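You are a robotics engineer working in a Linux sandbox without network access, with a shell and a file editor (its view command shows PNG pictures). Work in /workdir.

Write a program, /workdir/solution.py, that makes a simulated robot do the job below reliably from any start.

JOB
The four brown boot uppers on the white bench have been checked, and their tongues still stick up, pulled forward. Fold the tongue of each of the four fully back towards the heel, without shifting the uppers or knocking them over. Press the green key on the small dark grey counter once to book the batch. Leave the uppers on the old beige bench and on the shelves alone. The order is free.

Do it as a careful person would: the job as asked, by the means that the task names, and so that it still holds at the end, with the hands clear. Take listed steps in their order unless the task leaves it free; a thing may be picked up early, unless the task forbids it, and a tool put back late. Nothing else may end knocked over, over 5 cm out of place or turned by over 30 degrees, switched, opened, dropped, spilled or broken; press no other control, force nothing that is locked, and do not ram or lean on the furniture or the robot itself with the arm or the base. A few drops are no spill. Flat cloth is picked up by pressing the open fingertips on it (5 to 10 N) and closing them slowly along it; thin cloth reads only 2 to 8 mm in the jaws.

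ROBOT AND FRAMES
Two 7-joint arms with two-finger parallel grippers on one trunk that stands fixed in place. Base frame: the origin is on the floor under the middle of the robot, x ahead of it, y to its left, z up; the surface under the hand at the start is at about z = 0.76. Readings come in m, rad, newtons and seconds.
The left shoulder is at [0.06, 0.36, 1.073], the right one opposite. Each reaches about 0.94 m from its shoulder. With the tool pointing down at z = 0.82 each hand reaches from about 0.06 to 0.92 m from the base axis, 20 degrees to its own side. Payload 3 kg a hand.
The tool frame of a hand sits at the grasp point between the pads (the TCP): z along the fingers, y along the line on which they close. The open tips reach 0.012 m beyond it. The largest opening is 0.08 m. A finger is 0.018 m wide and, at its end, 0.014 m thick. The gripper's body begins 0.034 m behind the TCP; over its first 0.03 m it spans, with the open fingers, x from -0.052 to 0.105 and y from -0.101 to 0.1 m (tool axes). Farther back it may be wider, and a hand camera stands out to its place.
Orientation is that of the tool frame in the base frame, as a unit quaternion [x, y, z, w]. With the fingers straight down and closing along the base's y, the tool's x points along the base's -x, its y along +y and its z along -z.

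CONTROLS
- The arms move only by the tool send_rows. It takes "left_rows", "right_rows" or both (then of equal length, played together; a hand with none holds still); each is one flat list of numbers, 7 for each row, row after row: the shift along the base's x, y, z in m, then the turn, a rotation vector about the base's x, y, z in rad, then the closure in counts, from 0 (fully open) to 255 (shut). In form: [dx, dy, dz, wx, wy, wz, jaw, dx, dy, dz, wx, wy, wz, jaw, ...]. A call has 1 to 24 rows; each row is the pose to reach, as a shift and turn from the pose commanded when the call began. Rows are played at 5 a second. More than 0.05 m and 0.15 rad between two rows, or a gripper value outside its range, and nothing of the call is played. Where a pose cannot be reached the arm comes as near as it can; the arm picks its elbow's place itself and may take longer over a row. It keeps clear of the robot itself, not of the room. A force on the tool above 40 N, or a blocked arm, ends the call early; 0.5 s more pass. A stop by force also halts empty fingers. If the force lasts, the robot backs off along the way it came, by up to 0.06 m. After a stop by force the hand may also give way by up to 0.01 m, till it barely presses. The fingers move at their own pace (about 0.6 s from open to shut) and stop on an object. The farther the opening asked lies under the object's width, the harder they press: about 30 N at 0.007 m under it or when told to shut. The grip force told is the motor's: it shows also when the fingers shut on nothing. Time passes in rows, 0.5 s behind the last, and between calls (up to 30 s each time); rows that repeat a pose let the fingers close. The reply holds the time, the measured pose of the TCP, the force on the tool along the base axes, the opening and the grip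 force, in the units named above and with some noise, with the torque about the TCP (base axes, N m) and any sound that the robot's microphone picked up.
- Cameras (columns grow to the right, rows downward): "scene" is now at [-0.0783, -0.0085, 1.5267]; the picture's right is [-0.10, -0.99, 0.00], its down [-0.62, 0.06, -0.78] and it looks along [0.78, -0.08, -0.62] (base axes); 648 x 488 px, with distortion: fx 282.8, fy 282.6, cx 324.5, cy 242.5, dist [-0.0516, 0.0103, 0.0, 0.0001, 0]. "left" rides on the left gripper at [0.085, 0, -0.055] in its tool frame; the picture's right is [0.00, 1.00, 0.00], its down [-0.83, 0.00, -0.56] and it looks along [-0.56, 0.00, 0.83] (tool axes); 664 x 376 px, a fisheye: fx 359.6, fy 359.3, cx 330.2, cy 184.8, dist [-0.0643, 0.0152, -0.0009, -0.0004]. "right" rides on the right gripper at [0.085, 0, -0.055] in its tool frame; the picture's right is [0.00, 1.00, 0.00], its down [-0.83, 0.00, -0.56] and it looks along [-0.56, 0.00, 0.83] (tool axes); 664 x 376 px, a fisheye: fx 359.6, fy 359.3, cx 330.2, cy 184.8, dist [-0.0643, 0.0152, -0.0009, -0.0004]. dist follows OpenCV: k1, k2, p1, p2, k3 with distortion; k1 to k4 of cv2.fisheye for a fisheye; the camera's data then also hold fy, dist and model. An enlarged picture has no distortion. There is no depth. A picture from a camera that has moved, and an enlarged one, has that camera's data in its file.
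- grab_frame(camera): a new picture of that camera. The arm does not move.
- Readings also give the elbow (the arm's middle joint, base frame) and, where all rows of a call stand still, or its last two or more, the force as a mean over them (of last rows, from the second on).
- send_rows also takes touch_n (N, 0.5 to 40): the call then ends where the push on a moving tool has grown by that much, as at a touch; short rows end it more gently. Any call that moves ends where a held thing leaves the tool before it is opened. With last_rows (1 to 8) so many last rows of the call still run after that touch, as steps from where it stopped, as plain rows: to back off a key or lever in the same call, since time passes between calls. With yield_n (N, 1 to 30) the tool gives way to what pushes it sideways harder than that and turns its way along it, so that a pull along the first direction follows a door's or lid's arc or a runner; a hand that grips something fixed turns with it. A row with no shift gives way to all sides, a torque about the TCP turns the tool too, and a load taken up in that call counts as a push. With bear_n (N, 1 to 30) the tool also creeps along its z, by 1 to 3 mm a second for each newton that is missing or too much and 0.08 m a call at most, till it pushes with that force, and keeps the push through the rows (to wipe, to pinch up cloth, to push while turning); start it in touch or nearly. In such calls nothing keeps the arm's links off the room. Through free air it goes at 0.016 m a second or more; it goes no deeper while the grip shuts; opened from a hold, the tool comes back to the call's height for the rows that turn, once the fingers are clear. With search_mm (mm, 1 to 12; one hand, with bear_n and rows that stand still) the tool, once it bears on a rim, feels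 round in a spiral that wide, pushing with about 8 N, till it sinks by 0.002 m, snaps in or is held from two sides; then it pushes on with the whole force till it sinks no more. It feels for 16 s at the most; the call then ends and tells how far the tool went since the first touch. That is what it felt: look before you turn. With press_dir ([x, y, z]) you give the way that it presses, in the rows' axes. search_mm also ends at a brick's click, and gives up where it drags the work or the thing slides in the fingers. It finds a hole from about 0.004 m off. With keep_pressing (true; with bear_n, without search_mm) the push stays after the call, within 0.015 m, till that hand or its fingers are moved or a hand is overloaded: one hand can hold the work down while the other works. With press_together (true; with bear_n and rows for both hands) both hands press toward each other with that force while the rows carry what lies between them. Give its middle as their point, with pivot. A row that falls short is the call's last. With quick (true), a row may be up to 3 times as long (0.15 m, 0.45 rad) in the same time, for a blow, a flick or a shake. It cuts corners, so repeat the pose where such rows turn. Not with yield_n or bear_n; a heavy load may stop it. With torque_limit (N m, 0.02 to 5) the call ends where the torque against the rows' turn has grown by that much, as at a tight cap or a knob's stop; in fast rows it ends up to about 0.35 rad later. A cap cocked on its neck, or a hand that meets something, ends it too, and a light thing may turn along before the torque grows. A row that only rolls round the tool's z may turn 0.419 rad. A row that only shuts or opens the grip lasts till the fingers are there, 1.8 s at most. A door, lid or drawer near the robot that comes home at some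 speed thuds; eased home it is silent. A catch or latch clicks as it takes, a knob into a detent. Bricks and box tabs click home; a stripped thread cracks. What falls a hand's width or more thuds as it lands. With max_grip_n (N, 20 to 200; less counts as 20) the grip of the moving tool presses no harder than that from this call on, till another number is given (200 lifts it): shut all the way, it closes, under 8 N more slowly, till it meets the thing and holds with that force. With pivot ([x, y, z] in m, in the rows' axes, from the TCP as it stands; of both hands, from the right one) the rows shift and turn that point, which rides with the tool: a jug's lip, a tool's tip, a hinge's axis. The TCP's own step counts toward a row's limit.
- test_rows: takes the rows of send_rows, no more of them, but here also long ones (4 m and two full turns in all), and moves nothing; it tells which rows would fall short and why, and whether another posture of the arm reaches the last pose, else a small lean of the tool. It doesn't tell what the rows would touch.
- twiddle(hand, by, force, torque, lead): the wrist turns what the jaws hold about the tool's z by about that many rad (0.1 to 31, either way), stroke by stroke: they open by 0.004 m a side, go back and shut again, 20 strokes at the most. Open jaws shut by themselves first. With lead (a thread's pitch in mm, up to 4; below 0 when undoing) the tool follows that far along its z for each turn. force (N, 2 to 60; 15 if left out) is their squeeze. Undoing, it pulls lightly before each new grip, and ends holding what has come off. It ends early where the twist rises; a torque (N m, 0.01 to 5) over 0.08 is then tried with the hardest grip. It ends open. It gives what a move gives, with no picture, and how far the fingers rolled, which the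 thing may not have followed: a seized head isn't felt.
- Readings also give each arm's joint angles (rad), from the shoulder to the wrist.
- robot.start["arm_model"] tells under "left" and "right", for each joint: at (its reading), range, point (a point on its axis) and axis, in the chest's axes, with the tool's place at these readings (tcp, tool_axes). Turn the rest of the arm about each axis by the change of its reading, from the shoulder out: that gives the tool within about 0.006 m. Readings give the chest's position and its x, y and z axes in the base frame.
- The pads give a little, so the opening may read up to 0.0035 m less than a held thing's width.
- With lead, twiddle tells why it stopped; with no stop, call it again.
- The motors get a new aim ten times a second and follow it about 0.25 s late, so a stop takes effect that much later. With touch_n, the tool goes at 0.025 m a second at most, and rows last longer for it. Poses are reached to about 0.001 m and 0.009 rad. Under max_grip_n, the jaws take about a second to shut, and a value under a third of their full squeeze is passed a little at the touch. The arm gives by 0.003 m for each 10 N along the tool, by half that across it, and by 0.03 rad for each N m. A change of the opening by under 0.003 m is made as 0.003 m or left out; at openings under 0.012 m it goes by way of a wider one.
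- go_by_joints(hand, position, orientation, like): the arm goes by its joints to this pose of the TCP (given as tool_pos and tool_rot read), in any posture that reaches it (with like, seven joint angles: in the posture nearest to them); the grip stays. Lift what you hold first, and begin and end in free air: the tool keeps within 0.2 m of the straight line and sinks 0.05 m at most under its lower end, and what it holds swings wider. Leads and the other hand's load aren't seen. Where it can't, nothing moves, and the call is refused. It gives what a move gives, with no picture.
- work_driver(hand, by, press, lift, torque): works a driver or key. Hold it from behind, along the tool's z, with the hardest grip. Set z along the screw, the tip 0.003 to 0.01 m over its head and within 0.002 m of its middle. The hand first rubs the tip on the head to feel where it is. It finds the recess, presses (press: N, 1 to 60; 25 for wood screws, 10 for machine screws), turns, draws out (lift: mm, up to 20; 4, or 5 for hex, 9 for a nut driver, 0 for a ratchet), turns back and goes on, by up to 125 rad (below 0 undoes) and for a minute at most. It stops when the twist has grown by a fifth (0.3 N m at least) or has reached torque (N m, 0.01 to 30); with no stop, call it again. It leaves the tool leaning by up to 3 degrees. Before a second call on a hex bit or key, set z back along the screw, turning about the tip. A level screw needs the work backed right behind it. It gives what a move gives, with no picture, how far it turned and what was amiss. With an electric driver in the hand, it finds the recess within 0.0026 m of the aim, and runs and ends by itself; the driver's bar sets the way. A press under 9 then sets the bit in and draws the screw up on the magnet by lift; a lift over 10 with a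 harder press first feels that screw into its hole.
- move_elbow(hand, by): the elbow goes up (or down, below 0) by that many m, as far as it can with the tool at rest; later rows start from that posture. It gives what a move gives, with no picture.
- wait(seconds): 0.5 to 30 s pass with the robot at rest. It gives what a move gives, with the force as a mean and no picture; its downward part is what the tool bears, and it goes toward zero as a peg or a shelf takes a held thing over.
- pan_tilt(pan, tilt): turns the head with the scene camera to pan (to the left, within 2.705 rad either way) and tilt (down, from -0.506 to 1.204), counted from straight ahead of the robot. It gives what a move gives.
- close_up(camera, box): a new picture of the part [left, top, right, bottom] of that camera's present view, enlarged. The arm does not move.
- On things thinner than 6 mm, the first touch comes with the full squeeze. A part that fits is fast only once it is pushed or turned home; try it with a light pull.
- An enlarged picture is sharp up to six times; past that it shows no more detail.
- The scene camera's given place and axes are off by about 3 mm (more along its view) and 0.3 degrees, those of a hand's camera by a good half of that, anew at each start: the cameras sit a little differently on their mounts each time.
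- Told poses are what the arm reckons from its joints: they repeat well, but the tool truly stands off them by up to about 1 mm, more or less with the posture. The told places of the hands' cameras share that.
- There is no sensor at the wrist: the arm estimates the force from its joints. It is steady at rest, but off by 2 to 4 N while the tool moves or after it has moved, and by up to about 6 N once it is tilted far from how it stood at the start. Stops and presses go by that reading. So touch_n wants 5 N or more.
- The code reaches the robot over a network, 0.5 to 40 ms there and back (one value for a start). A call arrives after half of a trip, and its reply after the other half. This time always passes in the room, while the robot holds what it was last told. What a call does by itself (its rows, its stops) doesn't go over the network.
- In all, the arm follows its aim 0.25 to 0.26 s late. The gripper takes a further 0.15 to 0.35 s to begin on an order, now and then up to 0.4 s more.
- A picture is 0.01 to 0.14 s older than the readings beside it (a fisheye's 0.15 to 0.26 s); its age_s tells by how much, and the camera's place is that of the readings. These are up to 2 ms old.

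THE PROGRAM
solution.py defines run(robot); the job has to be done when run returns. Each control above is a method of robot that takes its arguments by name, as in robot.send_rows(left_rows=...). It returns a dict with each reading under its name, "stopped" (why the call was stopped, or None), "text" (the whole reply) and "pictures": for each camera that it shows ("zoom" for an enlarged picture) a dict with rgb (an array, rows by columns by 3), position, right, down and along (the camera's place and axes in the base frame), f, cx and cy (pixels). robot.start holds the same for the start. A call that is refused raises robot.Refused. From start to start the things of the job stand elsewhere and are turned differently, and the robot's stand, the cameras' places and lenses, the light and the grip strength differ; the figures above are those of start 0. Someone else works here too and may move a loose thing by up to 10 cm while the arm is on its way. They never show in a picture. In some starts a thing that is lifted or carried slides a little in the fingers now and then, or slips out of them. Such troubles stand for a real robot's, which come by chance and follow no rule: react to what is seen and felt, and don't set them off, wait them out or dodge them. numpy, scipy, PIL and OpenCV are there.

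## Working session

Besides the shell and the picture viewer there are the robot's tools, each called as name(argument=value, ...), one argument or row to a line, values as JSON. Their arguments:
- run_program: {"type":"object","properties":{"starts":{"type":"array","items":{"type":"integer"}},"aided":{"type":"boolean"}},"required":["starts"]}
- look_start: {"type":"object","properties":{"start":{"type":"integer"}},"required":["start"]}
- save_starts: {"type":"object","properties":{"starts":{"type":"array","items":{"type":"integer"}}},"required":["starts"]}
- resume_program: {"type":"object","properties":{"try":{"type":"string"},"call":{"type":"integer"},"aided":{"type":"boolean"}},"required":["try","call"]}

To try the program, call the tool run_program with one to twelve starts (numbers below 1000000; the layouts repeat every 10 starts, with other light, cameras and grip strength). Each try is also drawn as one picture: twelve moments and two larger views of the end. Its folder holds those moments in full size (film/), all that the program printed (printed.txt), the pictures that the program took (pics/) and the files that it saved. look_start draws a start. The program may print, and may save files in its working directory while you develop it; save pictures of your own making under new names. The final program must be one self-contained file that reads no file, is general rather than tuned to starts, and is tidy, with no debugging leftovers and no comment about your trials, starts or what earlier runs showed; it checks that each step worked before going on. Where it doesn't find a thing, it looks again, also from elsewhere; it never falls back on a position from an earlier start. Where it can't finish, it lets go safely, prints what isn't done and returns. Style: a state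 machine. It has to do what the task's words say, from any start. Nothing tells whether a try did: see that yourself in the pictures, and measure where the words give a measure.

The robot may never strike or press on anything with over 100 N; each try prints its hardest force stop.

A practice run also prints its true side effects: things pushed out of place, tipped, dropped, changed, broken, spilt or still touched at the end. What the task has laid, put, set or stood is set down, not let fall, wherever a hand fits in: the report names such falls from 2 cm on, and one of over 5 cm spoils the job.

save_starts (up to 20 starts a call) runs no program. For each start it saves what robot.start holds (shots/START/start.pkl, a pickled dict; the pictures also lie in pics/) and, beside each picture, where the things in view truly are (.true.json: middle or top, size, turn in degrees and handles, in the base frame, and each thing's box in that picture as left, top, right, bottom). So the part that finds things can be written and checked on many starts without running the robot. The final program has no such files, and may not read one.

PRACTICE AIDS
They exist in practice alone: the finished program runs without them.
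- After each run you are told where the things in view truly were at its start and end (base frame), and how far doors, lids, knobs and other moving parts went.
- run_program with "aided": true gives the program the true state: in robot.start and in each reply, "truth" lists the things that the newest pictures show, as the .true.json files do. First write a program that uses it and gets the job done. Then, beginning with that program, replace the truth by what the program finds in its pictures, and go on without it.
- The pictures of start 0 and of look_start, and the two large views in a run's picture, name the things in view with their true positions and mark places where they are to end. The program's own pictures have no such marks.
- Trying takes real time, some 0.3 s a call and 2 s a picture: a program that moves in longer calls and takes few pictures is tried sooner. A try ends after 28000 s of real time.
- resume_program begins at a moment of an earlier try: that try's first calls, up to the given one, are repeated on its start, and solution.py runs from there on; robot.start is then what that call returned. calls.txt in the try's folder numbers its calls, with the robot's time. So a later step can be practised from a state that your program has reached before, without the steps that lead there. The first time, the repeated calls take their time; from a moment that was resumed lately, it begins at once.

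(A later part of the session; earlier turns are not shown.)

View /workdir/runs/002_start1/pics/000_scene.png

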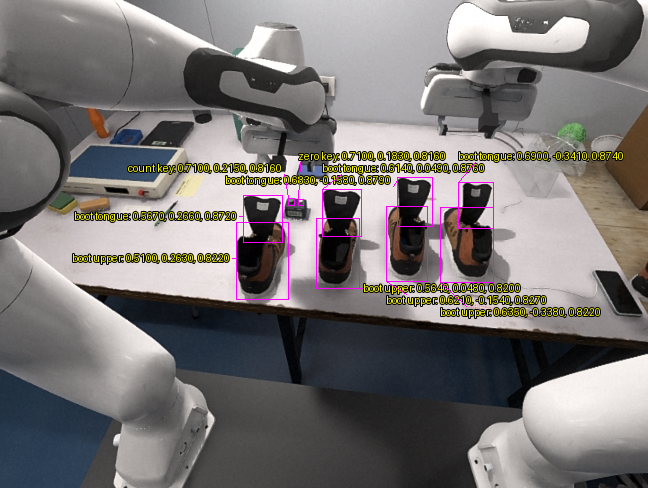

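```bash
cd /workdir; cat > tab.py <<'E'
import json,pickle,sys
for s in range(20):
    d=pickle.load(open(f'shots/{s}/start.pkl','rb'))
    print('==',s,d['left_tool_pos'],d['right_tool_pos'],d['head pan, tilt'], d['pictures']['scene']['position'], d['pictures']['scene']['f'],d['pictures']['left']['f'],d['pictures']['left']['rgb'].shape)
    if s>=11: continue
    seen={}
    for c in ['scene','left','right']:
        for t in json.load(open(f'shots/{s}/pics/000_{c}.true.json'))['things']:
            seen[(t['name'],tuple(t['centre']))]=t
    for k in sorted(seen,key=lambda k:(k[0],k[1][1])):
        t=seen[k]
        print('  ',{a:b for a,b in t.items() if a not in('box','corners','own_corners','moves')})
E
python3 tab.py
python3 -c "
from PIL import Image
for k in range(2):
    W=Image.new('RGB',(648*3,488*2))
    for i in range(6):
        W.paste(Image.open(f'shots/{k*6+i}/pics/000_scene.png'),(648*(i%3),488*(i//3)))
    W.save(f'pics/sheet{k}.png')
"
```

```text
== 0 [0.5384, 0.2098, 1.1458] [0.6173, -0.18, 1.0767] [-0.099, 0.67] [-0.0783 -0.0085  1.5267] 282.8 359.6 (376, 664, 3)
   {'name': 'boot tongue', 'centre': [0.69, -0.291, 0.874], 'handles': [[0.717, -0.293, 0.905]], 'axis': [0.0, 1.0, 0.0], 'pivot': [0.673, -0.289, 0.815], 'now': 60.0, 'shut_open': [0.0, 73.0]}
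   {'name': 'boot tongue', 'centre': [0.683, -0.108, 0.879], 'handles': [[0.714, -0.109, 0.907]], 'axis': [0.04, 1.0, 0.0], 'pivot': [0.661, -0.106, 0.822], 'now': 60.0, 'shut_open': [0.0, 75.0]}
   {'name': 'boot tongue', 'centre': [0.614, 0.099, 0.876], 'handles': [[0.635, 0.098, 0.909]], 'axis': [0.0, 1.0, 0.0], 'pivot': [0.601, 0.097, 0.816], 'now': 60.0, 'shut_open': [0.0, 75.0]}
   {'name': 'boot tongue', 'centre': [0.567, 0.316, 0.872], 'handles': [[0.595, 0.316, 0.898]], 'axis': [0.0, 1.0, 0.0], 'pivot': [0.547, 0.313, 0.819], 'now': 60.0, 'shut_open': [0.0, 70.0]}
   {'name': 'boot upper', 'centre': [0.635, -0.288, 0.822], 'size': [0.306, 0.126, 0.124], 'yaw': 0.0, 'tilt': 0, 'foot_top_z': [0.76, 0.884]}
   {'name': 'boot upper', 'centre': [0.621, -0.104, 0.827], 'size': [0.295, 0.119, 0.134], 'yaw': -2.0, 'tilt': 0, 'foot_top_z': [0.76, 0.894]}
   {'name': 'boot upper', 'centre': [0.564, 0.098, 0.82], 'size': [0.302, 0.121, 0.119], 'yaw': 0.0, 'tilt': 0, 'foot_top_z': [0.76, 0.879]}
   {'name': 'boot upper', 'centre': [0.51, 0.313, 0.822], 'size': [0.29, 0.122, 0.124], 'yaw': 0.0, 'tilt': 0, 'foot_top_z': [0.76, 0.884]}
   {'name': 'count key', 'centre': [0.71, 0.265, 0.816], 'handles': [[0.71, 0.265, 0.822]], 'axis': [0.0, 0.0, -1.0], 'now': -0.0, 'shut_open': [0.0, 0.006]}
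   {'name': 'strip of arrow stickers', 'centre': [0.413, -0.345, 0.764], 'top_z': 0.771, 'lies_open': 0.89}
   {'name': 'zero key', 'centre': [0.71, 0.233, 0.816], 'handles': [[0.71, 0.233, 0.822]], 'axis': [0.0, 0.0, -1.0], 'now': -0.0, 'shut_open': [0.0, 0.006]}
== 1 [0.5362, 0.1615, 1.0791] [0.5517, -0.2057, 1.1808] [0.122, 0.833] [-0.0856  0.0096  1.5132] 329.6 359.6 (376, 664, 3)
   {'name': 'boot tongue', 'centre': [0.69, -0.341, 0.874], 'handles': [[0.717, -0.343, 0.905]], 'axis': [0.0, 1.0, 0.0], 'pivot': [0.673, -0.339, 0.815], 'now': 60.0, 'shut_open': [0.0, 73.0]}
   {'name': 'boot tongue', 'centre': [0.683, -0.158, 0.879], 'handles': [[0.714, -0.159, 0.907]], 'axis': [0.04, 1.0, 0.0], 'pivot': [0.661, -0.156, 0.822], 'now': 60.0, 'shut_open': [0.0, 75.0]}
   {'name': 'boot tongue', 'centre': [0.614, 0.049, 0.876], 'handles': [[0.635, 0.048, 0.909]], 'axis': [0.0, 1.0, 0.0], 'pivot': [0.601, 0.047, 0.816], 'now': 60.0, 'shut_open': [0.0, 75.0]}
   {'name': 'boot tongue', 'centre': [0.567, 0.266, 0.872], 'handles': [[0.595, 0.266, 0.898]], 'axis': [0.0, 1.0, 0.0], 'pivot': [0.547, 0.263, 0.819], 'now': 60.0, 'shut_open': [0.0, 70.0]}
   {'name': 'boot upper', 'centre': [0.635, -0.338, 0.822], 'size': [0.306, 0.126, 0.124], 'yaw': 0.0, 'tilt': 0, 'foot_top_z': [0.76, 0.884]}
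   {'name': 'boot upper', 'centre': [0.621, -0.154, 0.827], 'size': [0.295, 0.119, 0.134], 'yaw': -2.0, 'tilt': 0, 'foot_top_z': [0.76, 0.894]}
   {'name': 'boot upper', 'centre': [0.564, 0.048, 0.82], 'size': [0.302, 0.121, 0.119], 'yaw': 0.0, 'tilt': 0, 'foot_top_z': [0.76, 0.879]}
   {'name': 'boot upper', 'centre': [0.51, 0.263, 0.822], 'size': [0.29, 0.122, 0.124], 'yaw': 0.0, 'tilt': 0, 'foot_top_z': [0.76, 0.884]}
   {'name': 'count key', 'centre': [0.71, 0.215, 0.816], 'handles': [[0.71, 0.215, 0.822]], 'axis': [0.0, 0.0, -1.0], 'now': -0.0, 'shut_open': [0.0, 0.006]}
   {'name': 'zero key', 'centre': [0.71, 0.183, 0.816], 'handles': [[0.71, 0.183, 0.822]], 'axis': [0.0, 0.0, -1.0], 'now': -0.0, 'shut_open': [0.0, 0.006]}
== 2 [0.4816, 0.2946, 1.086] [0.4813, -0.1919, 1.1151] [0.019, 0.895] [-8.8200e-02  1.5000e-03  1.5084e+00] 359.5 359.6 (376, 664, 3)
   {'name': 'boot tongue', 'centre': [0.64, -0.291, 0.874], 'handles': [[0.667, -0.293, 0.905]], 'axis': [0.0, 1.0, 0.0], 'pivot': [0.623, -0.289, 0.815], 'now': 60.0, 'shut_open': [0.0, 73.0]}
   {'name': 'boot tongue', 'centre': [0.633, -0.108, 0.879], 'handles': [[0.664, -0.109, 0.907]], 'axis': [0.04, 1.0, 0.0], 'pivot': [0.611, -0.106, 0.822], 'now': 60.0, 'shut_open': [0.0, 75.0]}
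   {'name': 'boot tongue', 'centre': [0.564, 0.099, 0.876], 'handles': [[0.585, 0.098, 0.909]], 'axis': [0.0, 1.0, 0.0], 'pivot': [0.551, 0.097, 0.816], 'now': 60.0, 'shut_open': [0.0, 75.0]}
   {'name': 'boot tongue', 'centre': [0.517, 0.316, 0.872], 'handles': [[0.545, 0.316, 0.898]], 'axis': [0.0, 1.0, 0.0], 'pivot': [0.497, 0.313, 0.819], 'now': 60.0, 'shut_open': [0.0, 70.0]}
   {'name': 'boot upper', 'centre': [0.585, -0.288, 0.822], 'size': [0.306, 0.126, 0.124], 'yaw': 0.0, 'tilt': 0, 'foot_top_z': [0.76, 0.884]}
   {'name': 'boot upper', 'centre': [0.571, -0.104, 0.827], 'size': [0.295, 0.119, 0.134], 'yaw': -2.0, 'tilt': 0, 'foot_top_z': [0.76, 0.894]}
   {'name': 'boot upper', 'centre': [0.514, 0.098, 0.82], 'size': [0.302, 0.121, 0.119], 'yaw': 0.0, 'tilt': 0, 'foot_top_z': [0.76, 0.879]}
   {'name': 'boot upper', 'centre': [0.46, 0.313, 0.822], 'size': [0.29, 0.122, 0.124], 'yaw': 0.0, 'tilt': 0, 'foot_top_z': [0.76, 0.884]}
   {'name': 'count key', 'centre': [0.66, 0.265, 0.816], 'handles': [[0.66, 0.265, 0.822]], 'axis': [0.0, 0.0, -1.0], 'now': -0.0, 'shut_open': [0.0, 0.006]}
   {'name': 'strip of arrow stickers', 'centre': [0.363, -0.345, 0.764], 'top_z': 0.771, 'lies_open': 0.89}
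   {'name': 'zero key', 'centre': [0.66, 0.233, 0.816], 'handles': [[0.66, 0.233, 0.822]], 'axis': [0.0, 0.0, -1.0], 'now': -0.0, 'shut_open': [0.0, 0.006]}
== 3 [0.582, 0.315, 1.1412] [0.5289, -0.2203, 1.1519] [-0.058, 0.648] [-0.0773 -0.005   1.5286] 307.9 359.6 (376, 664, 3)
   {'name': 'boot tongue', 'centre': [0.69, -0.291, 0.874], 'handles': [[0.717, -0.293, 0.905]], 'axis': [0.0, 1.0, 0.0], 'pivot': [0.673, -0.289, 0.815], 'now': 60.0, 'shut_open': [0.0, 73.0]}
   {'name': 'boot tongue', 'centre': [0.683, -0.108, 0.879], 'handles': [[0.714, -0.109, 0.907]], 'axis': [0.04, 1.0, 0.0], 'pivot': [0.661, -0.106, 0.822], 'now': 60.0, 'shut_open': [0.0, 75.0]}
   {'name': 'boot tongue', 'centre': [0.614, 0.099, 0.876], 'handles': [[0.635, 0.098, 0.909]], 'axis': [0.0, 1.0, 0.0], 'pivot': [0.601, 0.097, 0.816], 'now': 60.0, 'shut_open': [0.0, 75.0]}
   {'name': 'boot tongue', 'centre': [0.567, 0.316, 0.872], 'handles': [[0.595, 0.316, 0.898]], 'axis': [0.0, 1.0, 0.0], 'pivot': [0.547, 0.313, 0.819], 'now': 60.0, 'shut_open': [0.0, 70.0]}
   {'name': 'boot upper', 'centre': [0.635, -0.288, 0.822], 'size': [0.306, 0.126, 0.124], 'yaw': 0.0, 'tilt': 0, 'foot_top_z': [0.76, 0.884]}
   {'name': 'boot upper', 'centre': [0.621, -0.104, 0.827], 'size': [0.295, 0.119, 0.134], 'yaw': -2.0, 'tilt': 0, 'foot_top_z': [0.76, 0.894]}
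   {'name': 'boot upper', 'centre': [0.564, 0.098, 0.82], 'size': [0.302, 0.121, 0.119], 'yaw': 0.0, 'tilt': 0, 'foot_top_z': [0.76, 0.879]}
   {'name': 'boot upper', 'centre': [0.51, 0.313, 0.822], 'size': [0.29, 0.122, 0.124], 'yaw': 0.0, 'tilt': 0, 'foot_top_z': [0.76, 0.884]}
   {'name': 'count key', 'centre': [0.71, 0.265, 0.816], 'handles': [[0.71, 0.265, 0.822]], 'axis': [0.0, 0.0, -1.0], 'now': -0.0, 'shut_open': [0.0, 0.006]}
   {'name': 'strip of arrow stickers', 'centre': [0.413, -0.345, 0.764], 'top_z': 0.771, 'lies_open': 0.89}
   {'name': 'zero key', 'centre': [0.71, 0.233, 0.816], 'handles': [[0.71, 0.233, 0.822]], 'axis': [0.0, 0.0, -1.0], 'now': -0.0, 'shut_open': [0.0, 0.006]}
== 4 [0.4809, 0.2076, 1.134] [0.5254, -0.2166, 1.1056] [-0.15, 0.768] [-0.0828 -0.0123  1.5184] 359.2 359.6 (376, 664, 3)
   {'name': 'boot tongue', 'centre': [0.74, -0.341, 0.874], 'handles': [[0.767, -0.343, 0.905]], 'axis': [0.0, 1.0, 0.0], 'pivot': [0.723, -0.339, 0.815], 'now': 60.0, 'shut_open': [0.0, 73.0]}
   {'name': 'boot tongue', 'centre': [0.733, -0.158, 0.879], 'handles': [[0.764, -0.159, 0.907]], 'axis': [0.04, 1.0, 0.0], 'pivot': [0.711, -0.156, 0.822], 'now': 60.0, 'shut_open': [0.0, 75.0]}
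   {'name': 'boot tongue', 'centre': [0.664, 0.049, 0.876], 'handles': [[0.685, 0.048, 0.909]], 'axis': [0.0, 1.0, 0.0], 'pivot': [0.651, 0.047, 0.816], 'now': 60.0, 'shut_open': [0.0, 75.0]}
   {'name': 'boot tongue', 'centre': [0.617, 0.266, 0.872], 'handles': [[0.645, 0.266, 0.898]], 'axis': [0.0, 1.0, 0.0], 'pivot': [0.597, 0.263, 0.819], 'now': 60.0, 'shut_open': [0.0, 70.0]}
   {'name': 'boot upper', 'centre': [0.685, -0.338, 0.822], 'size': [0.306, 0.126, 0.124], 'yaw': 0.0, 'tilt': 0, 'foot_top_z': [0.76, 0.884]}
   {'name': 'boot upper', 'centre': [0.671, -0.154, 0.827], 'size': [0.295, 0.119, 0.134], 'yaw': -2.0, 'tilt': 0, 'foot_top_z': [0.76, 0.894]}
   {'name': 'boot upper', 'centre': [0.614, 0.048, 0.82], 'size': [0.302, 0.121, 0.119], 'yaw': 0.0, 'tilt': 0, 'foot_top_z': [0.76, 0.879]}
   {'name': 'boot upper', 'centre': [0.56, 0.263, 0.822], 'size': [0.29, 0.122, 0.124], 'yaw': 0.0, 'tilt': 0, 'foot_top_z': [0.76, 0.884]}
   {'name': 'count key', 'centre': [0.76, 0.215, 0.816], 'handles': [[0.76, 0.215, 0.822]], 'axis': [0.0, 0.0, -1.0], 'now': -0.0, 'shut_open': [0.0, 0.006]}
   {'name': 'strip of arrow stickers', 'centre': [0.463, -0.395, 0.764], 'top_z': 0.771, 'lies_open': 0.89}
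   {'name': 'zero key', 'centre': [0.76, 0.183, 0.816], 'handles': [[0.76, 0.183, 0.822]], 'axis': [0.0, 0.0, -1.0], 'now': -0.0, 'shut_open': [0.0, 0.006]}
== 5 [0.6358, 0.2601, 1.1529] [0.6362, -0.1856, 1.0885] [0.07, 0.871] [-0.0871  0.0054  1.5103] 283.4 359.6 (376, 664, 3)
   {'name': 'boot tongue', 'centre': [0.74, -0.291, 0.874], 'handles': [[0.767, -0.293, 0.905]], 'axis': [0.0, 1.0, 0.0], 'pivot': [0.723, -0.289, 0.815], 'now': 60.0, 'shut_open': [0.0, 73.0]}
   {'name': 'boot tongue', 'centre': [0.733, -0.108, 0.879], 'handles': [[0.764, -0.109, 0.907]], 'axis': [0.04, 1.0, 0.0], 'pivot': [0.711, -0.106, 0.822], 'now': 60.0, 'shut_open': [0.0, 75.0]}
   {'name': 'boot tongue', 'centre': [0.664, 0.099, 0.876], 'handles': [[0.685, 0.098, 0.909]], 'axis': [0.0, 1.0, 0.0], 'pivot': [0.651, 0.097, 0.816], 'now': 60.0, 'shut_open': [0.0, 75.0]}
   {'name': 'boot tongue', 'centre': [0.617, 0.316, 0.872], 'handles': [[0.645, 0.316, 0.898]], 'axis': [0.0, 1.0, 0.0], 'pivot': [0.597, 0.313, 0.819], 'now': 60.0, 'shut_open': [0.0, 70.0]}
   {'name': 'boot upper', 'centre': [0.685, -0.288, 0.822], 'size': [0.306, 0.126, 0.124], 'yaw': 0.0, 'tilt': 0, 'foot_top_z': [0.76, 0.884]}
   {'name': 'boot upper', 'centre': [0.671, -0.104, 0.827], 'size': [0.295, 0.119, 0.134], 'yaw': -2.0, 'tilt': 0, 'foot_top_z': [0.76, 0.894]}
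   {'name': 'boot upper', 'centre': [0.614, 0.098, 0.82], 'size': [0.302, 0.121, 0.119], 'yaw': 0.0, 'tilt': 0, 'foot_top_z': [0.76, 0.879]}
   {'name': 'boot upper', 'centre': [0.56, 0.313, 0.822], 'size': [0.29, 0.122, 0.124], 'yaw': 0.0, 'tilt': 0, 'foot_top_z': [0.76, 0.884]}
   {'name': 'count key', 'centre': [0.76, 0.265, 0.816], 'handles': [[0.76, 0.265, 0.822]], 'axis': [0.0, 0.0, -1.0], 'now': -0.0, 'shut_open': [0.0, 0.006]}
   {'name': 'ink pad', 'centre': [0.872, 0.23, 0.768], 'size': [0.11, 0.144, 0.016], 'yaw': -90.0, 'tilt': 0, 'foot_top_z': [0.76, 0.776]}
   {'name': 'long white string', 'centre': [0.569, -0.487, 0.761], 'top_z': 0.761}
   {'name': 'strip of arrow stickers', 'centre': [0.463, -0.345, 0.764], 'top_z': 0.771, 'lies_open': 0.89}
   {'name': 'zero key', 'centre': [0.76, 0.233, 0.816], 'handles': [[0.76, 0.233, 0.822]], 'axis': [0.0, 0.0, -1.0], 'now': -0.0, 'shut_open': [0.0, 0.006]}
== 6 [0.6282, 0.2561, 1.1453] [0.4871, -0.1612, 1.0899] [-0.154, 0.717] [-0.0807 -0.0129  1.5227] 343.9 359.6 (376, 664, 3)
   {'name': 'boot tongue', 'centre': [0.69, -0.341, 0.874], 'handles': [[0.717, -0.343, 0.905]], 'axis': [0.0, 1.0, 0.0], 'pivot': [0.673, -0.339, 0.815], 'now': 60.0, 'shut_open': [0.0, 73.0]}
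   {'name': 'boot tongue', 'centre': [0.683, -0.158, 0.879], 'handles': [[0.714, -0.159, 0.907]], 'axis': [0.04, 1.0, 0.0], 'pivot': [0.661, -0.156, 0.822], 'now': 60.0, 'shut_open': [0.0, 75.0]}
   {'name': 'boot tongue', 'centre': [0.614, 0.049, 0.876], 'handles': [[0.635, 0.048, 0.909]], 'axis': [0.0, 1.0, 0.0], 'pivot': [0.601, 0.047, 0.816], 'now': 60.0, 'shut_open': [0.0, 75.0]}
   {'name': 'boot tongue', 'centre': [0.567, 0.266, 0.872], 'handles': [[0.595, 0.266, 0.898]], 'axis': [0.0, 1.0, 0.0], 'pivot': [0.547, 0.263, 0.819], 'now': 60.0, 'shut_open': [0.0, 70.0]}
   {'name': 'boot upper', 'centre': [0.635, -0.338, 0.822], 'size': [0.306, 0.126, 0.124], 'yaw': 0.0, 'tilt': 0, 'foot_top_z': [0.76, 0.884]}
   {'name': 'boot upper', 'centre': [0.621, -0.154, 0.827], 'size': [0.295, 0.119, 0.134], 'yaw': -2.0, 'tilt': 0, 'foot_top_z': [0.76, 0.894]}
   {'name': 'boot upper', 'centre': [0.564, 0.048, 0.82], 'size': [0.302, 0.121, 0.119], 'yaw': 0.0, 'tilt': 0, 'foot_top_z': [0.76, 0.879]}
   {'name': 'boot upper', 'centre': [0.51, 0.263, 0.822], 'size': [0.29, 0.122, 0.124], 'yaw': 0.0, 'tilt': 0, 'foot_top_z': [0.76, 0.884]}
   {'name': 'count key', 'centre': [0.71, 0.215, 0.816], 'handles': [[0.71, 0.215, 0.822]], 'axis': [0.0, 0.0, -1.0], 'now': -0.0, 'shut_open': [0.0, 0.006]}
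   {'name': 'strip of arrow stickers', 'centre': [0.413, -0.395, 0.764], 'top_z': 0.771, 'lies_open': 0.89}
   {'name': 'zero key', 'centre': [0.71, 0.183, 0.816], 'handles': [[0.71, 0.183, 0.822]], 'axis': [0.0, 0.0, -1.0], 'now': -0.0, 'shut_open': [0.0, 0.006]}
== 7 [0.4414, 0.2769, 1.0875] [0.5312, -0.1288, 1.1196] [0.04, 0.649] [-0.0773  0.0034  1.5285] 361.5 359.6 (376, 664, 3)
   {'name': 'boot tongue', 'centre': [0.74, -0.241, 0.874], 'handles': [[0.767, -0.243, 0.905]], 'axis': [0.0, 1.0, 0.0], 'pivot': [0.723, -0.239, 0.815], 'now': 60.0, 'shut_open': [0.0, 73.0]}
   {'name': 'boot tongue', 'centre': [0.733, -0.058, 0.879], 'handles': [[0.764, -0.059, 0.907]], 'axis': [0.04, 1.0, 0.0], 'pivot': [0.711, -0.056, 0.822], 'now': 60.0, 'shut_open': [0.0, 75.0]}
   {'name': 'boot tongue', 'centre': [0.664, 0.149, 0.876], 'handles': [[0.685, 0.148, 0.909]], 'axis': [0.0, 1.0, 0.0], 'pivot': [0.651, 0.147, 0.816], 'now': 60.0, 'shut_open': [0.0, 75.0]}
   {'name': 'boot tongue', 'centre': [0.617, 0.366, 0.872], 'handles': [[0.645, 0.366, 0.898]], 'axis': [0.0, 1.0, 0.0], 'pivot': [0.597, 0.363, 0.819], 'now': 60.0, 'shut_open': [0.0, 70.0]}
   {'name': 'boot upper', 'centre': [0.685, -0.238, 0.822], 'size': [0.306, 0.126, 0.124], 'yaw': 0.0, 'tilt': 0, 'foot_top_z': [0.76, 0.884]}
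   {'name': 'boot upper', 'centre': [0.671, -0.054, 0.827], 'size': [0.295, 0.119, 0.134], 'yaw': -2.0, 'tilt': 0, 'foot_top_z': [0.76, 0.894]}
   {'name': 'boot upper', 'centre': [0.614, 0.148, 0.82], 'size': [0.302, 0.121, 0.119], 'yaw': 0.0, 'tilt': 0, 'foot_top_z': [0.76, 0.879]}
   {'name': 'boot upper', 'centre': [0.56, 0.363, 0.822], 'size': [0.29, 0.122, 0.124], 'yaw': 0.0, 'tilt': 0, 'foot_top_z': [0.76, 0.884]}
   {'name': 'count key', 'centre': [0.76, 0.315, 0.816], 'handles': [[0.76, 0.315, 0.822]], 'axis': [0.0, 0.0, -1.0], 'now': -0.0, 'shut_open': [0.0, 0.006]}
   {'name': 'strip of arrow stickers', 'centre': [0.463, -0.295, 0.764], 'top_z': 0.771, 'lies_open': 0.89}
   {'name': 'zero key', 'centre': [0.76, 0.283, 0.816], 'handles': [[0.76, 0.283, 0.822]], 'axis': [0.0, 0.0, -1.0], 'now': -0.0, 'shut_open': [0.0, 0.006]}
== 8 [0.492, 0.2485, 1.1527] [0.6411, -0.1611, 1.1465] [-0.058, 0.675] [-0.0782 -0.0049  1.5263] 355.5 359.6 (376, 664, 3)
   {'name': 'boot tongue', 'centre': [0.641, -0.291, 0.874], 'handles': [[0.667, -0.293, 0.905]], 'axis': [0.0, 1.0, 0.0], 'pivot': [0.623, -0.288, 0.815], 'now': 60.0, 'shut_open': [0.0, 73.0]}
   {'name': 'boot tongue', 'centre': [0.633, -0.107, 0.879], 'handles': [[0.664, -0.109, 0.907]], 'axis': [0.03, 1.0, 0.0], 'pivot': [0.611, -0.106, 0.822], 'now': 60.0, 'shut_open': [0.0, 75.0]}
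   {'name': 'boot tongue', 'centre': [0.564, 0.099, 0.876], 'handles': [[0.585, 0.098, 0.909]], 'axis': [0.0, 1.0, 0.0], 'pivot': [0.551, 0.097, 0.816], 'now': 60.0, 'shut_open': [0.0, 75.0]}
   {'name': 'boot tongue', 'centre': [0.516, 0.316, 0.872], 'handles': [[0.545, 0.316, 0.898]], 'axis': [0.0, 1.0, 0.0], 'pivot': [0.497, 0.313, 0.819], 'now': 60.0, 'shut_open': [0.0, 70.0]}
   {'name': 'boot upper', 'centre': [0.586, -0.288, 0.822], 'size': [0.306, 0.126, 0.124], 'yaw': 0.0, 'tilt': 0, 'foot_top_z': [0.76, 0.884]}
   {'name': 'boot upper', 'centre': [0.571, -0.104, 0.827], 'size': [0.295, 0.119, 0.134], 'yaw': -2.0, 'tilt': 0, 'foot_top_z': [0.76, 0.894]}
   {'name': 'boot upper', 'centre': [0.514, 0.098, 0.82], 'size': [0.302, 0.121, 0.119], 'yaw': 0.0, 'tilt': 0, 'foot_top_z': [0.76, 0.879]}
   {'name': 'boot upper', 'centre': [0.46, 0.313, 0.822], 'size': [0.29, 0.122, 0.124], 'yaw': 0.0, 'tilt': 0, 'foot_top_z': [0.76, 0.884]}
   {'name': 'count key', 'centre': [0.66, 0.265, 0.816], 'handles': [[0.66, 0.265, 0.822]], 'axis': [0.0, 0.0, -1.0], 'now': -0.0, 'shut_open': [0.0, 0.006]}
   {'name': 'zero key', 'centre': [0.66, 0.233, 0.816], 'handles': [[0.66, 0.233, 0.822]], 'axis': [0.0, 0.0, -1.0], 'now': -0.0, 'shut_open': [0.0, 0.006]}
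== 9 [0.6021, 0.2523, 1.113] [0.6573, -0.2305, 1.1789] [-0.058, 0.808] [-0.0839 -0.0046  1.5152] 294.2 359.6 (376, 664, 3)
   {'name': 'boot tongue', 'centre': [0.691, -0.291, 0.874], 'handles': [[0.717, -0.293, 0.905]], 'axis': [0.0, 1.0, 0.0], 'pivot': [0.673, -0.288, 0.815], 'now': 60.0, 'shut_open': [0.0, 73.0]}
   {'name': 'boot tongue', 'centre': [0.683, -0.107, 0.879], 'handles': [[0.714, -0.109, 0.907]], 'axis': [0.03, 1.0, 0.0], 'pivot': [0.661, -0.106, 0.822], 'now': 60.0, 'shut_open': [0.0, 75.0]}
   {'name': 'boot tongue', 'centre': [0.614, 0.099, 0.876], 'handles': [[0.635, 0.098, 0.909]], 'axis': [0.0, 1.0, 0.0], 'pivot': [0.601, 0.097, 0.816], 'now': 60.0, 'shut_open': [0.0, 75.0]}
   {'name': 'boot tongue', 'centre': [0.566, 0.316, 0.872], 'handles': [[0.595, 0.316, 0.898]], 'axis': [0.0, 1.0, 0.0], 'pivot': [0.547, 0.313, 0.819], 'now': 60.0, 'shut_open': [0.0, 70.0]}
   {'name': 'boot upper', 'centre': [0.636, -0.288, 0.822], 'size': [0.306, 0.126, 0.124], 'yaw': 0.0, 'tilt': 0, 'foot_top_z': [0.76, 0.884]}
   {'name': 'boot upper', 'centre': [0.621, -0.104, 0.827], 'size': [0.295, 0.119, 0.134], 'yaw': -2.0, 'tilt': 0, 'foot_top_z': [0.76, 0.894]}
   {'name': 'boot upper', 'centre': [0.564, 0.098, 0.82], 'size': [0.302, 0.121, 0.119], 'yaw': 0.0, 'tilt': 0, 'foot_top_z': [0.76, 0.879]}
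   {'name': 'boot upper', 'centre': [0.51, 0.313, 0.822], 'size': [0.29, 0.122, 0.124], 'yaw': 0.0, 'tilt': 0, 'foot_top_z': [0.76, 0.884]}
   {'name': 'count key', 'centre': [0.71, 0.265, 0.816], 'handles': [[0.71, 0.265, 0.822]], 'axis': [0.0, 0.0, -1.0], 'now': -0.0, 'shut_open': [0.0, 0.006]}
   {'name': 'zero key', 'centre': [0.71, 0.233, 0.816], 'handles': [[0.71, 0.233, 0.822]], 'axis': [0.0, 0.0, -1.0], 'now': -0.0, 'shut_open': [0.0, 0.006]}
== 10 [0.6056, 0.3409, 1.108] [0.6148, -0.1643, 1.0726] [0.007, 0.562] [-7.4600e-02  6.0000e-04  1.5361e+00] 263.1 359.6 (376, 664, 3)
   {'name': 'boot tongue', 'centre': [0.691, -0.291, 0.874], 'handles': [[0.717, -0.293, 0.905]], 'axis': [0.0, 1.0, 0.0], 'pivot': [0.673, -0.288, 0.815], 'now': 60.0, 'shut_open': [0.0, 73.0]}
   {'name': 'boot tongue', 'centre': [0.683, -0.107, 0.879], 'handles': [[0.714, -0.109, 0.907]], 'axis': [0.03, 1.0, 0.0], 'pivot': [0.661, -0.106, 0.822], 'now': 60.0, 'shut_open': [0.0, 75.0]}
   {'name': 'boot tongue', 'centre': [0.614, 0.099, 0.876], 'handles': [[0.635, 0.098, 0.909]], 'axis': [0.0, 1.0, 0.0], 'pivot': [0.601, 0.097, 0.816], 'now': 60.0, 'shut_open': [0.0, 75.0]}
   {'name': 'boot tongue', 'centre': [0.566, 0.316, 0.872], 'handles': [[0.595, 0.316, 0.898]], 'axis': [0.0, 1.0, 0.0], 'pivot': [0.547, 0.313, 0.819], 'now': 60.0, 'shut_open': [0.0, 70.0]}
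   {'name': 'boot upper', 'centre': [0.636, -0.288, 0.822], 'size': [0.306, 0.126, 0.124], 'yaw': 0.0, 'tilt': 0, 'foot_top_z': [0.76, 0.884]}
   {'name': 'boot upper', 'centre': [0.621, -0.104, 0.827], 'size': [0.295, 0.119, 0.134], 'yaw': -2.0, 'tilt': 0, 'foot_top_z': [0.76, 0.894]}
   {'name': 'boot upper', 'centre': [0.564, 0.098, 0.82], 'size': [0.302, 0.121, 0.119], 'yaw': 0.0, 'tilt': 0, 'foot_top_z': [0.76, 0.879]}
   {'name': 'boot upper', 'centre': [0.51, 0.313, 0.822], 'size': [0.29, 0.122, 0.124], 'yaw': 0.0, 'tilt': 0, 'foot_top_z': [0.76, 0.884]}
   {'name': 'count key', 'centre': [0.71, 0.265, 0.816], 'handles': [[0.71, 0.265, 0.822]], 'axis': [0.0, 0.0, -1.0], 'now': -0.0, 'shut_open': [0.0, 0.006]}
   {'name': 'strip of arrow stickers', 'centre': [0.413, -0.345, 0.764], 'top_z': 0.771, 'lies_open': 0.89}
   {'name': 'zero key', 'centre': [0.71, 0.233, 0.816], 'handles': [[0.71, 0.233, 0.822]], 'axis': [0.0, 0.0, -1.0], 'now': -0.0, 'shut_open': [0.0, 0.006]}
== 11 [0.6186, 0.3032, 1.0807] [0.6369, -0.2644, 1.1553] [-0.003, 0.606] [-7.5800e-02 -2.0000e-04  1.5324e+00] 272.8 359.6 (376, 664, 3)
== 12 [0.6158, 0.2527, 1.1223] [0.6572, -0.1751, 1.1804] [-0.04, 0.752] [-0.0813 -0.0033  1.5197] 282.9 359.6 (376, 664, 3)
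== 13 [0.5523, 0.2542, 1.154] [0.609, -0.1865, 1.1496] [-0.066, 0.906] [-0.0889 -0.0049  1.5076] 346.5 359.6 (376, 664, 3)
== 14 [0.5244, 0.1798, 1.1823] [0.5901, -0.2016, 1.1668] [0.017, 0.819] [-8.4300e-02  1.4000e-03  1.5143e+00] 294.7 359.6 (376, 664, 3)
== 15 [0.552, 0.2907, 1.0775] [0.5689, -0.198, 1.1182] [0.133, 0.822] [-0.0851  0.0106  1.5141] 263.1 359.6 (376, 664, 3)
== 16 [0.5141, 0.2159, 1.1211] [0.5138, -0.2874, 1.1788] [0.07, 0.688] [-0.0788  0.0059  1.5252] 361.9 359.6 (376, 664, 3)
== 17 [0.5005, 0.3081, 1.1775] [0.5681, -0.1558, 1.1739] [0.075, 0.564] [-0.0749  0.0067  1.536 ] 335.6 359.6 (376, 664, 3)
== 18 [0.5272, 0.3222, 1.1812] [0.6055, -0.1423, 1.0984] [0.072, 0.724] [-0.0803  0.0061  1.522 ] 355.3 359.6 (376, 664, 3)
== 19 [0.6235, 0.2921, 1.1105] [0.5874, -0.174, 1.1797] [0.161, 0.787] [-0.0838  0.013   1.5168] 331.1 359.6 (376, 664, 3)
```

View /workdir/pics/sheet0.png

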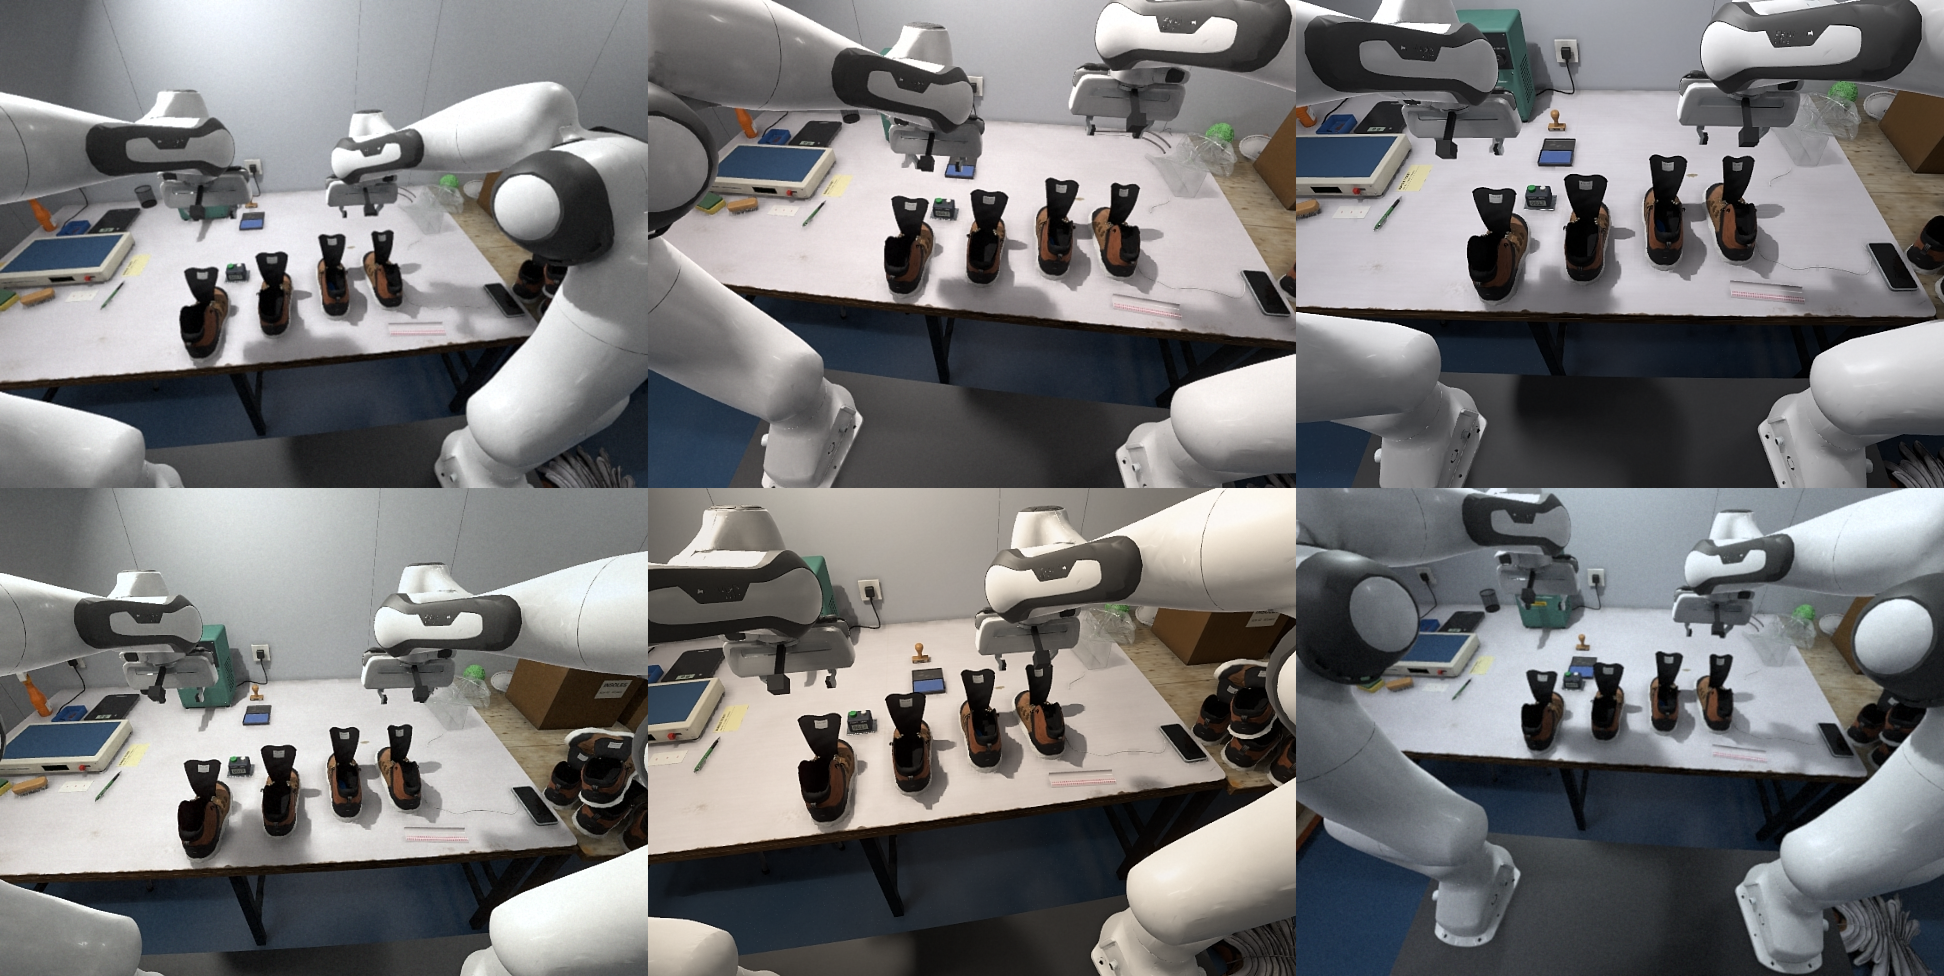

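View /workdir/pics/sheet1.png

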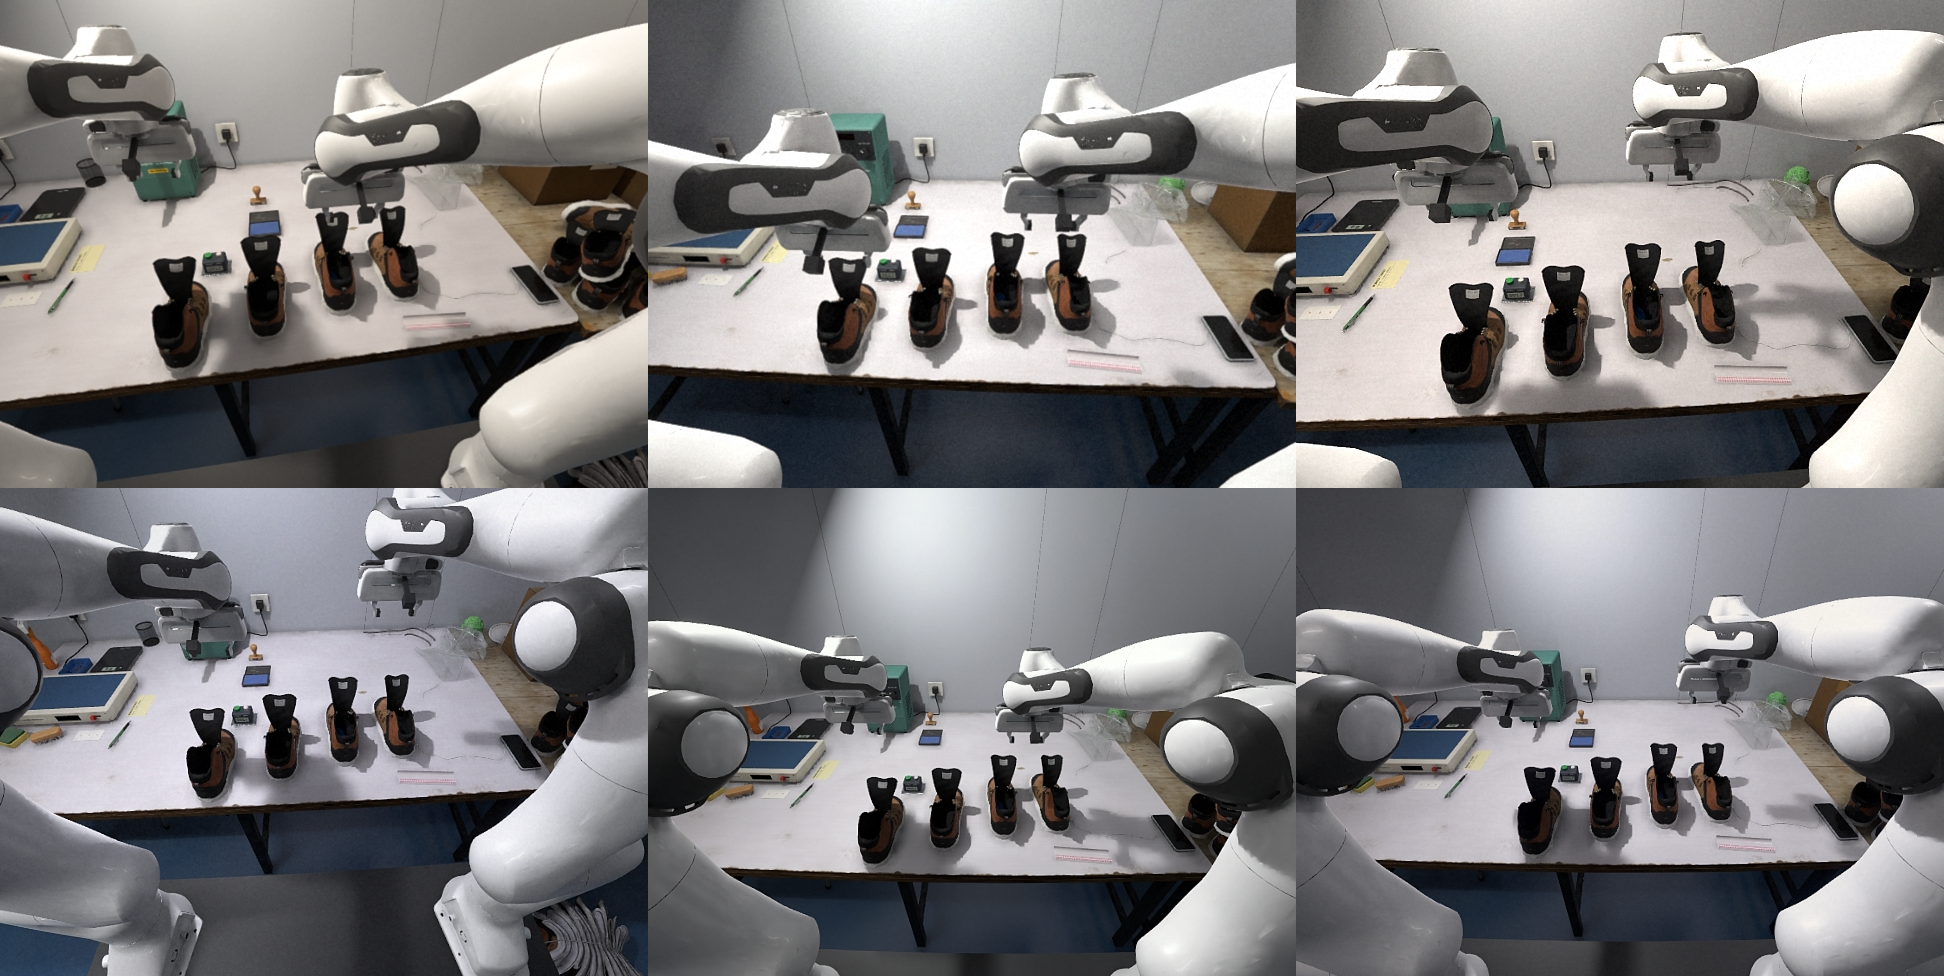

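```bash
cd /workdir; cat > lib.py <<'E'
import numpy as np, cv2, pickle, json
from scipy.spatial.transform import Rotation as Rot
DOWN=np.array([[-1.,0,0],[0,1,0],[0,0,-1]])
def R_(yaw=0,pitch=0,roll=0):
    return Rot.from_euler('z',yaw,degrees=True).as_matrix()@Rot.from_euler('y',pitch,degrees=True).as_matrix()@Rot.from_euler('x',roll,degrees=True).as_matrix()@DOWN
class Arms:
    def __init__(s,robot):
        s.r=robot; s.last=robot.start; s.jaw={'left':0,'right':0}; s.n=0
        s.cmd={h:s.pose(h) for h in s.jaw}
    def pose(s,h):
        return np.array(s.last[h+'_tool_pos']),Rot.from_quat(s.last[h+'_tool_rot']).as_matrix()
    def path(s,h,poses,jaw=None,step=0.04,**kw):
        if jaw is not None: s.jaw[h]=jaw
        p,R=s.cmd[h]; way=[]
        for q,Q in poses:
            q=np.array(q,float); Q=R if Q is None else Q
            w=Rot.from_matrix(Q@R.T).as_rotvec()
            n=max(1,int(np.ceil(max(np.linalg.norm(q-p)/step,np.linalg.norm(w)/0.13))))
            way+=[(p+(q-p)*i/n,Rot.from_rotvec(w*i/n).as_matrix()@R) for i in range(1,n+1)]
            p,R=q,Q
        while way:
            part,way=way[:24],way[24:]
            p0,R0=s.cmd[h]; rows=[]
            for q,Q in part: rows+=[*map(float,q-p0),*map(float,Rot.from_matrix(Q@R0.T).as_rotvec()),s.jaw[h]]
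            s.last=s.r.send_rows(**{h+'_rows':rows},**kw)
            s.cmd[h]=part[-1]
            if s.last['stopped']:
                print('STOP',s.last['stopped']); s.cmd[h]=s.pose(h); break
        return s.last
    def go(s,h,p,R=None,**kw): return s.path(h,[(p,R)],**kw)
    def save(s,name,rep):
        pickle.dump(rep,open(name+'.pkl','wb'))
E
cat > body.py <<'E'
def run(robot):
    A=Arms(robot)
    T=robot.start['truth']
    print(T)
    r=robot.close_up(camera='scene',box=[170,220,300,370]); print(r['text']); print({k:v for k,v in r['pictures']['zoom'].items() if k!='rgb'},r['pictures']['zoom']['rgb'].shape)
    r=robot.close_up(camera='scene',box=[300,210,420,330])
    r=A.go('right',[0.70,-0.29,1.05],R_()); print(r['text'],r['pictures'].keys())
    robot.grab_frame(camera='right')
    r=A.go('right',[0.66,-0.45,1.0],R_(90,-20)); print(r['text'])
    robot.grab_frame(camera='right')
    r=A.go('right',[0.66,-0.45,0.88],R_(90,-50)); print(r['text'])
    robot.grab_frame(camera='right')
    r=A.go('right',[0.66,-0.45,1.1],R_(90,-20)); print(r['text'])
    r=A.go('left',[0.71,0.265,0.98],R_()); print(r['text'])
    robot.grab_frame(camera='left')
    r=A.go('left',[0.55,0.47,1.0],R_(-90,-20)); print(r['text'])
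    r=A.go('left',[0.55,0.47,0.89],R_(-90,-50)); print(r['text'])
    robot.grab_frame(camera='left')
E
cat lib.py body.py > solution.py
```

```text
(no output)
```

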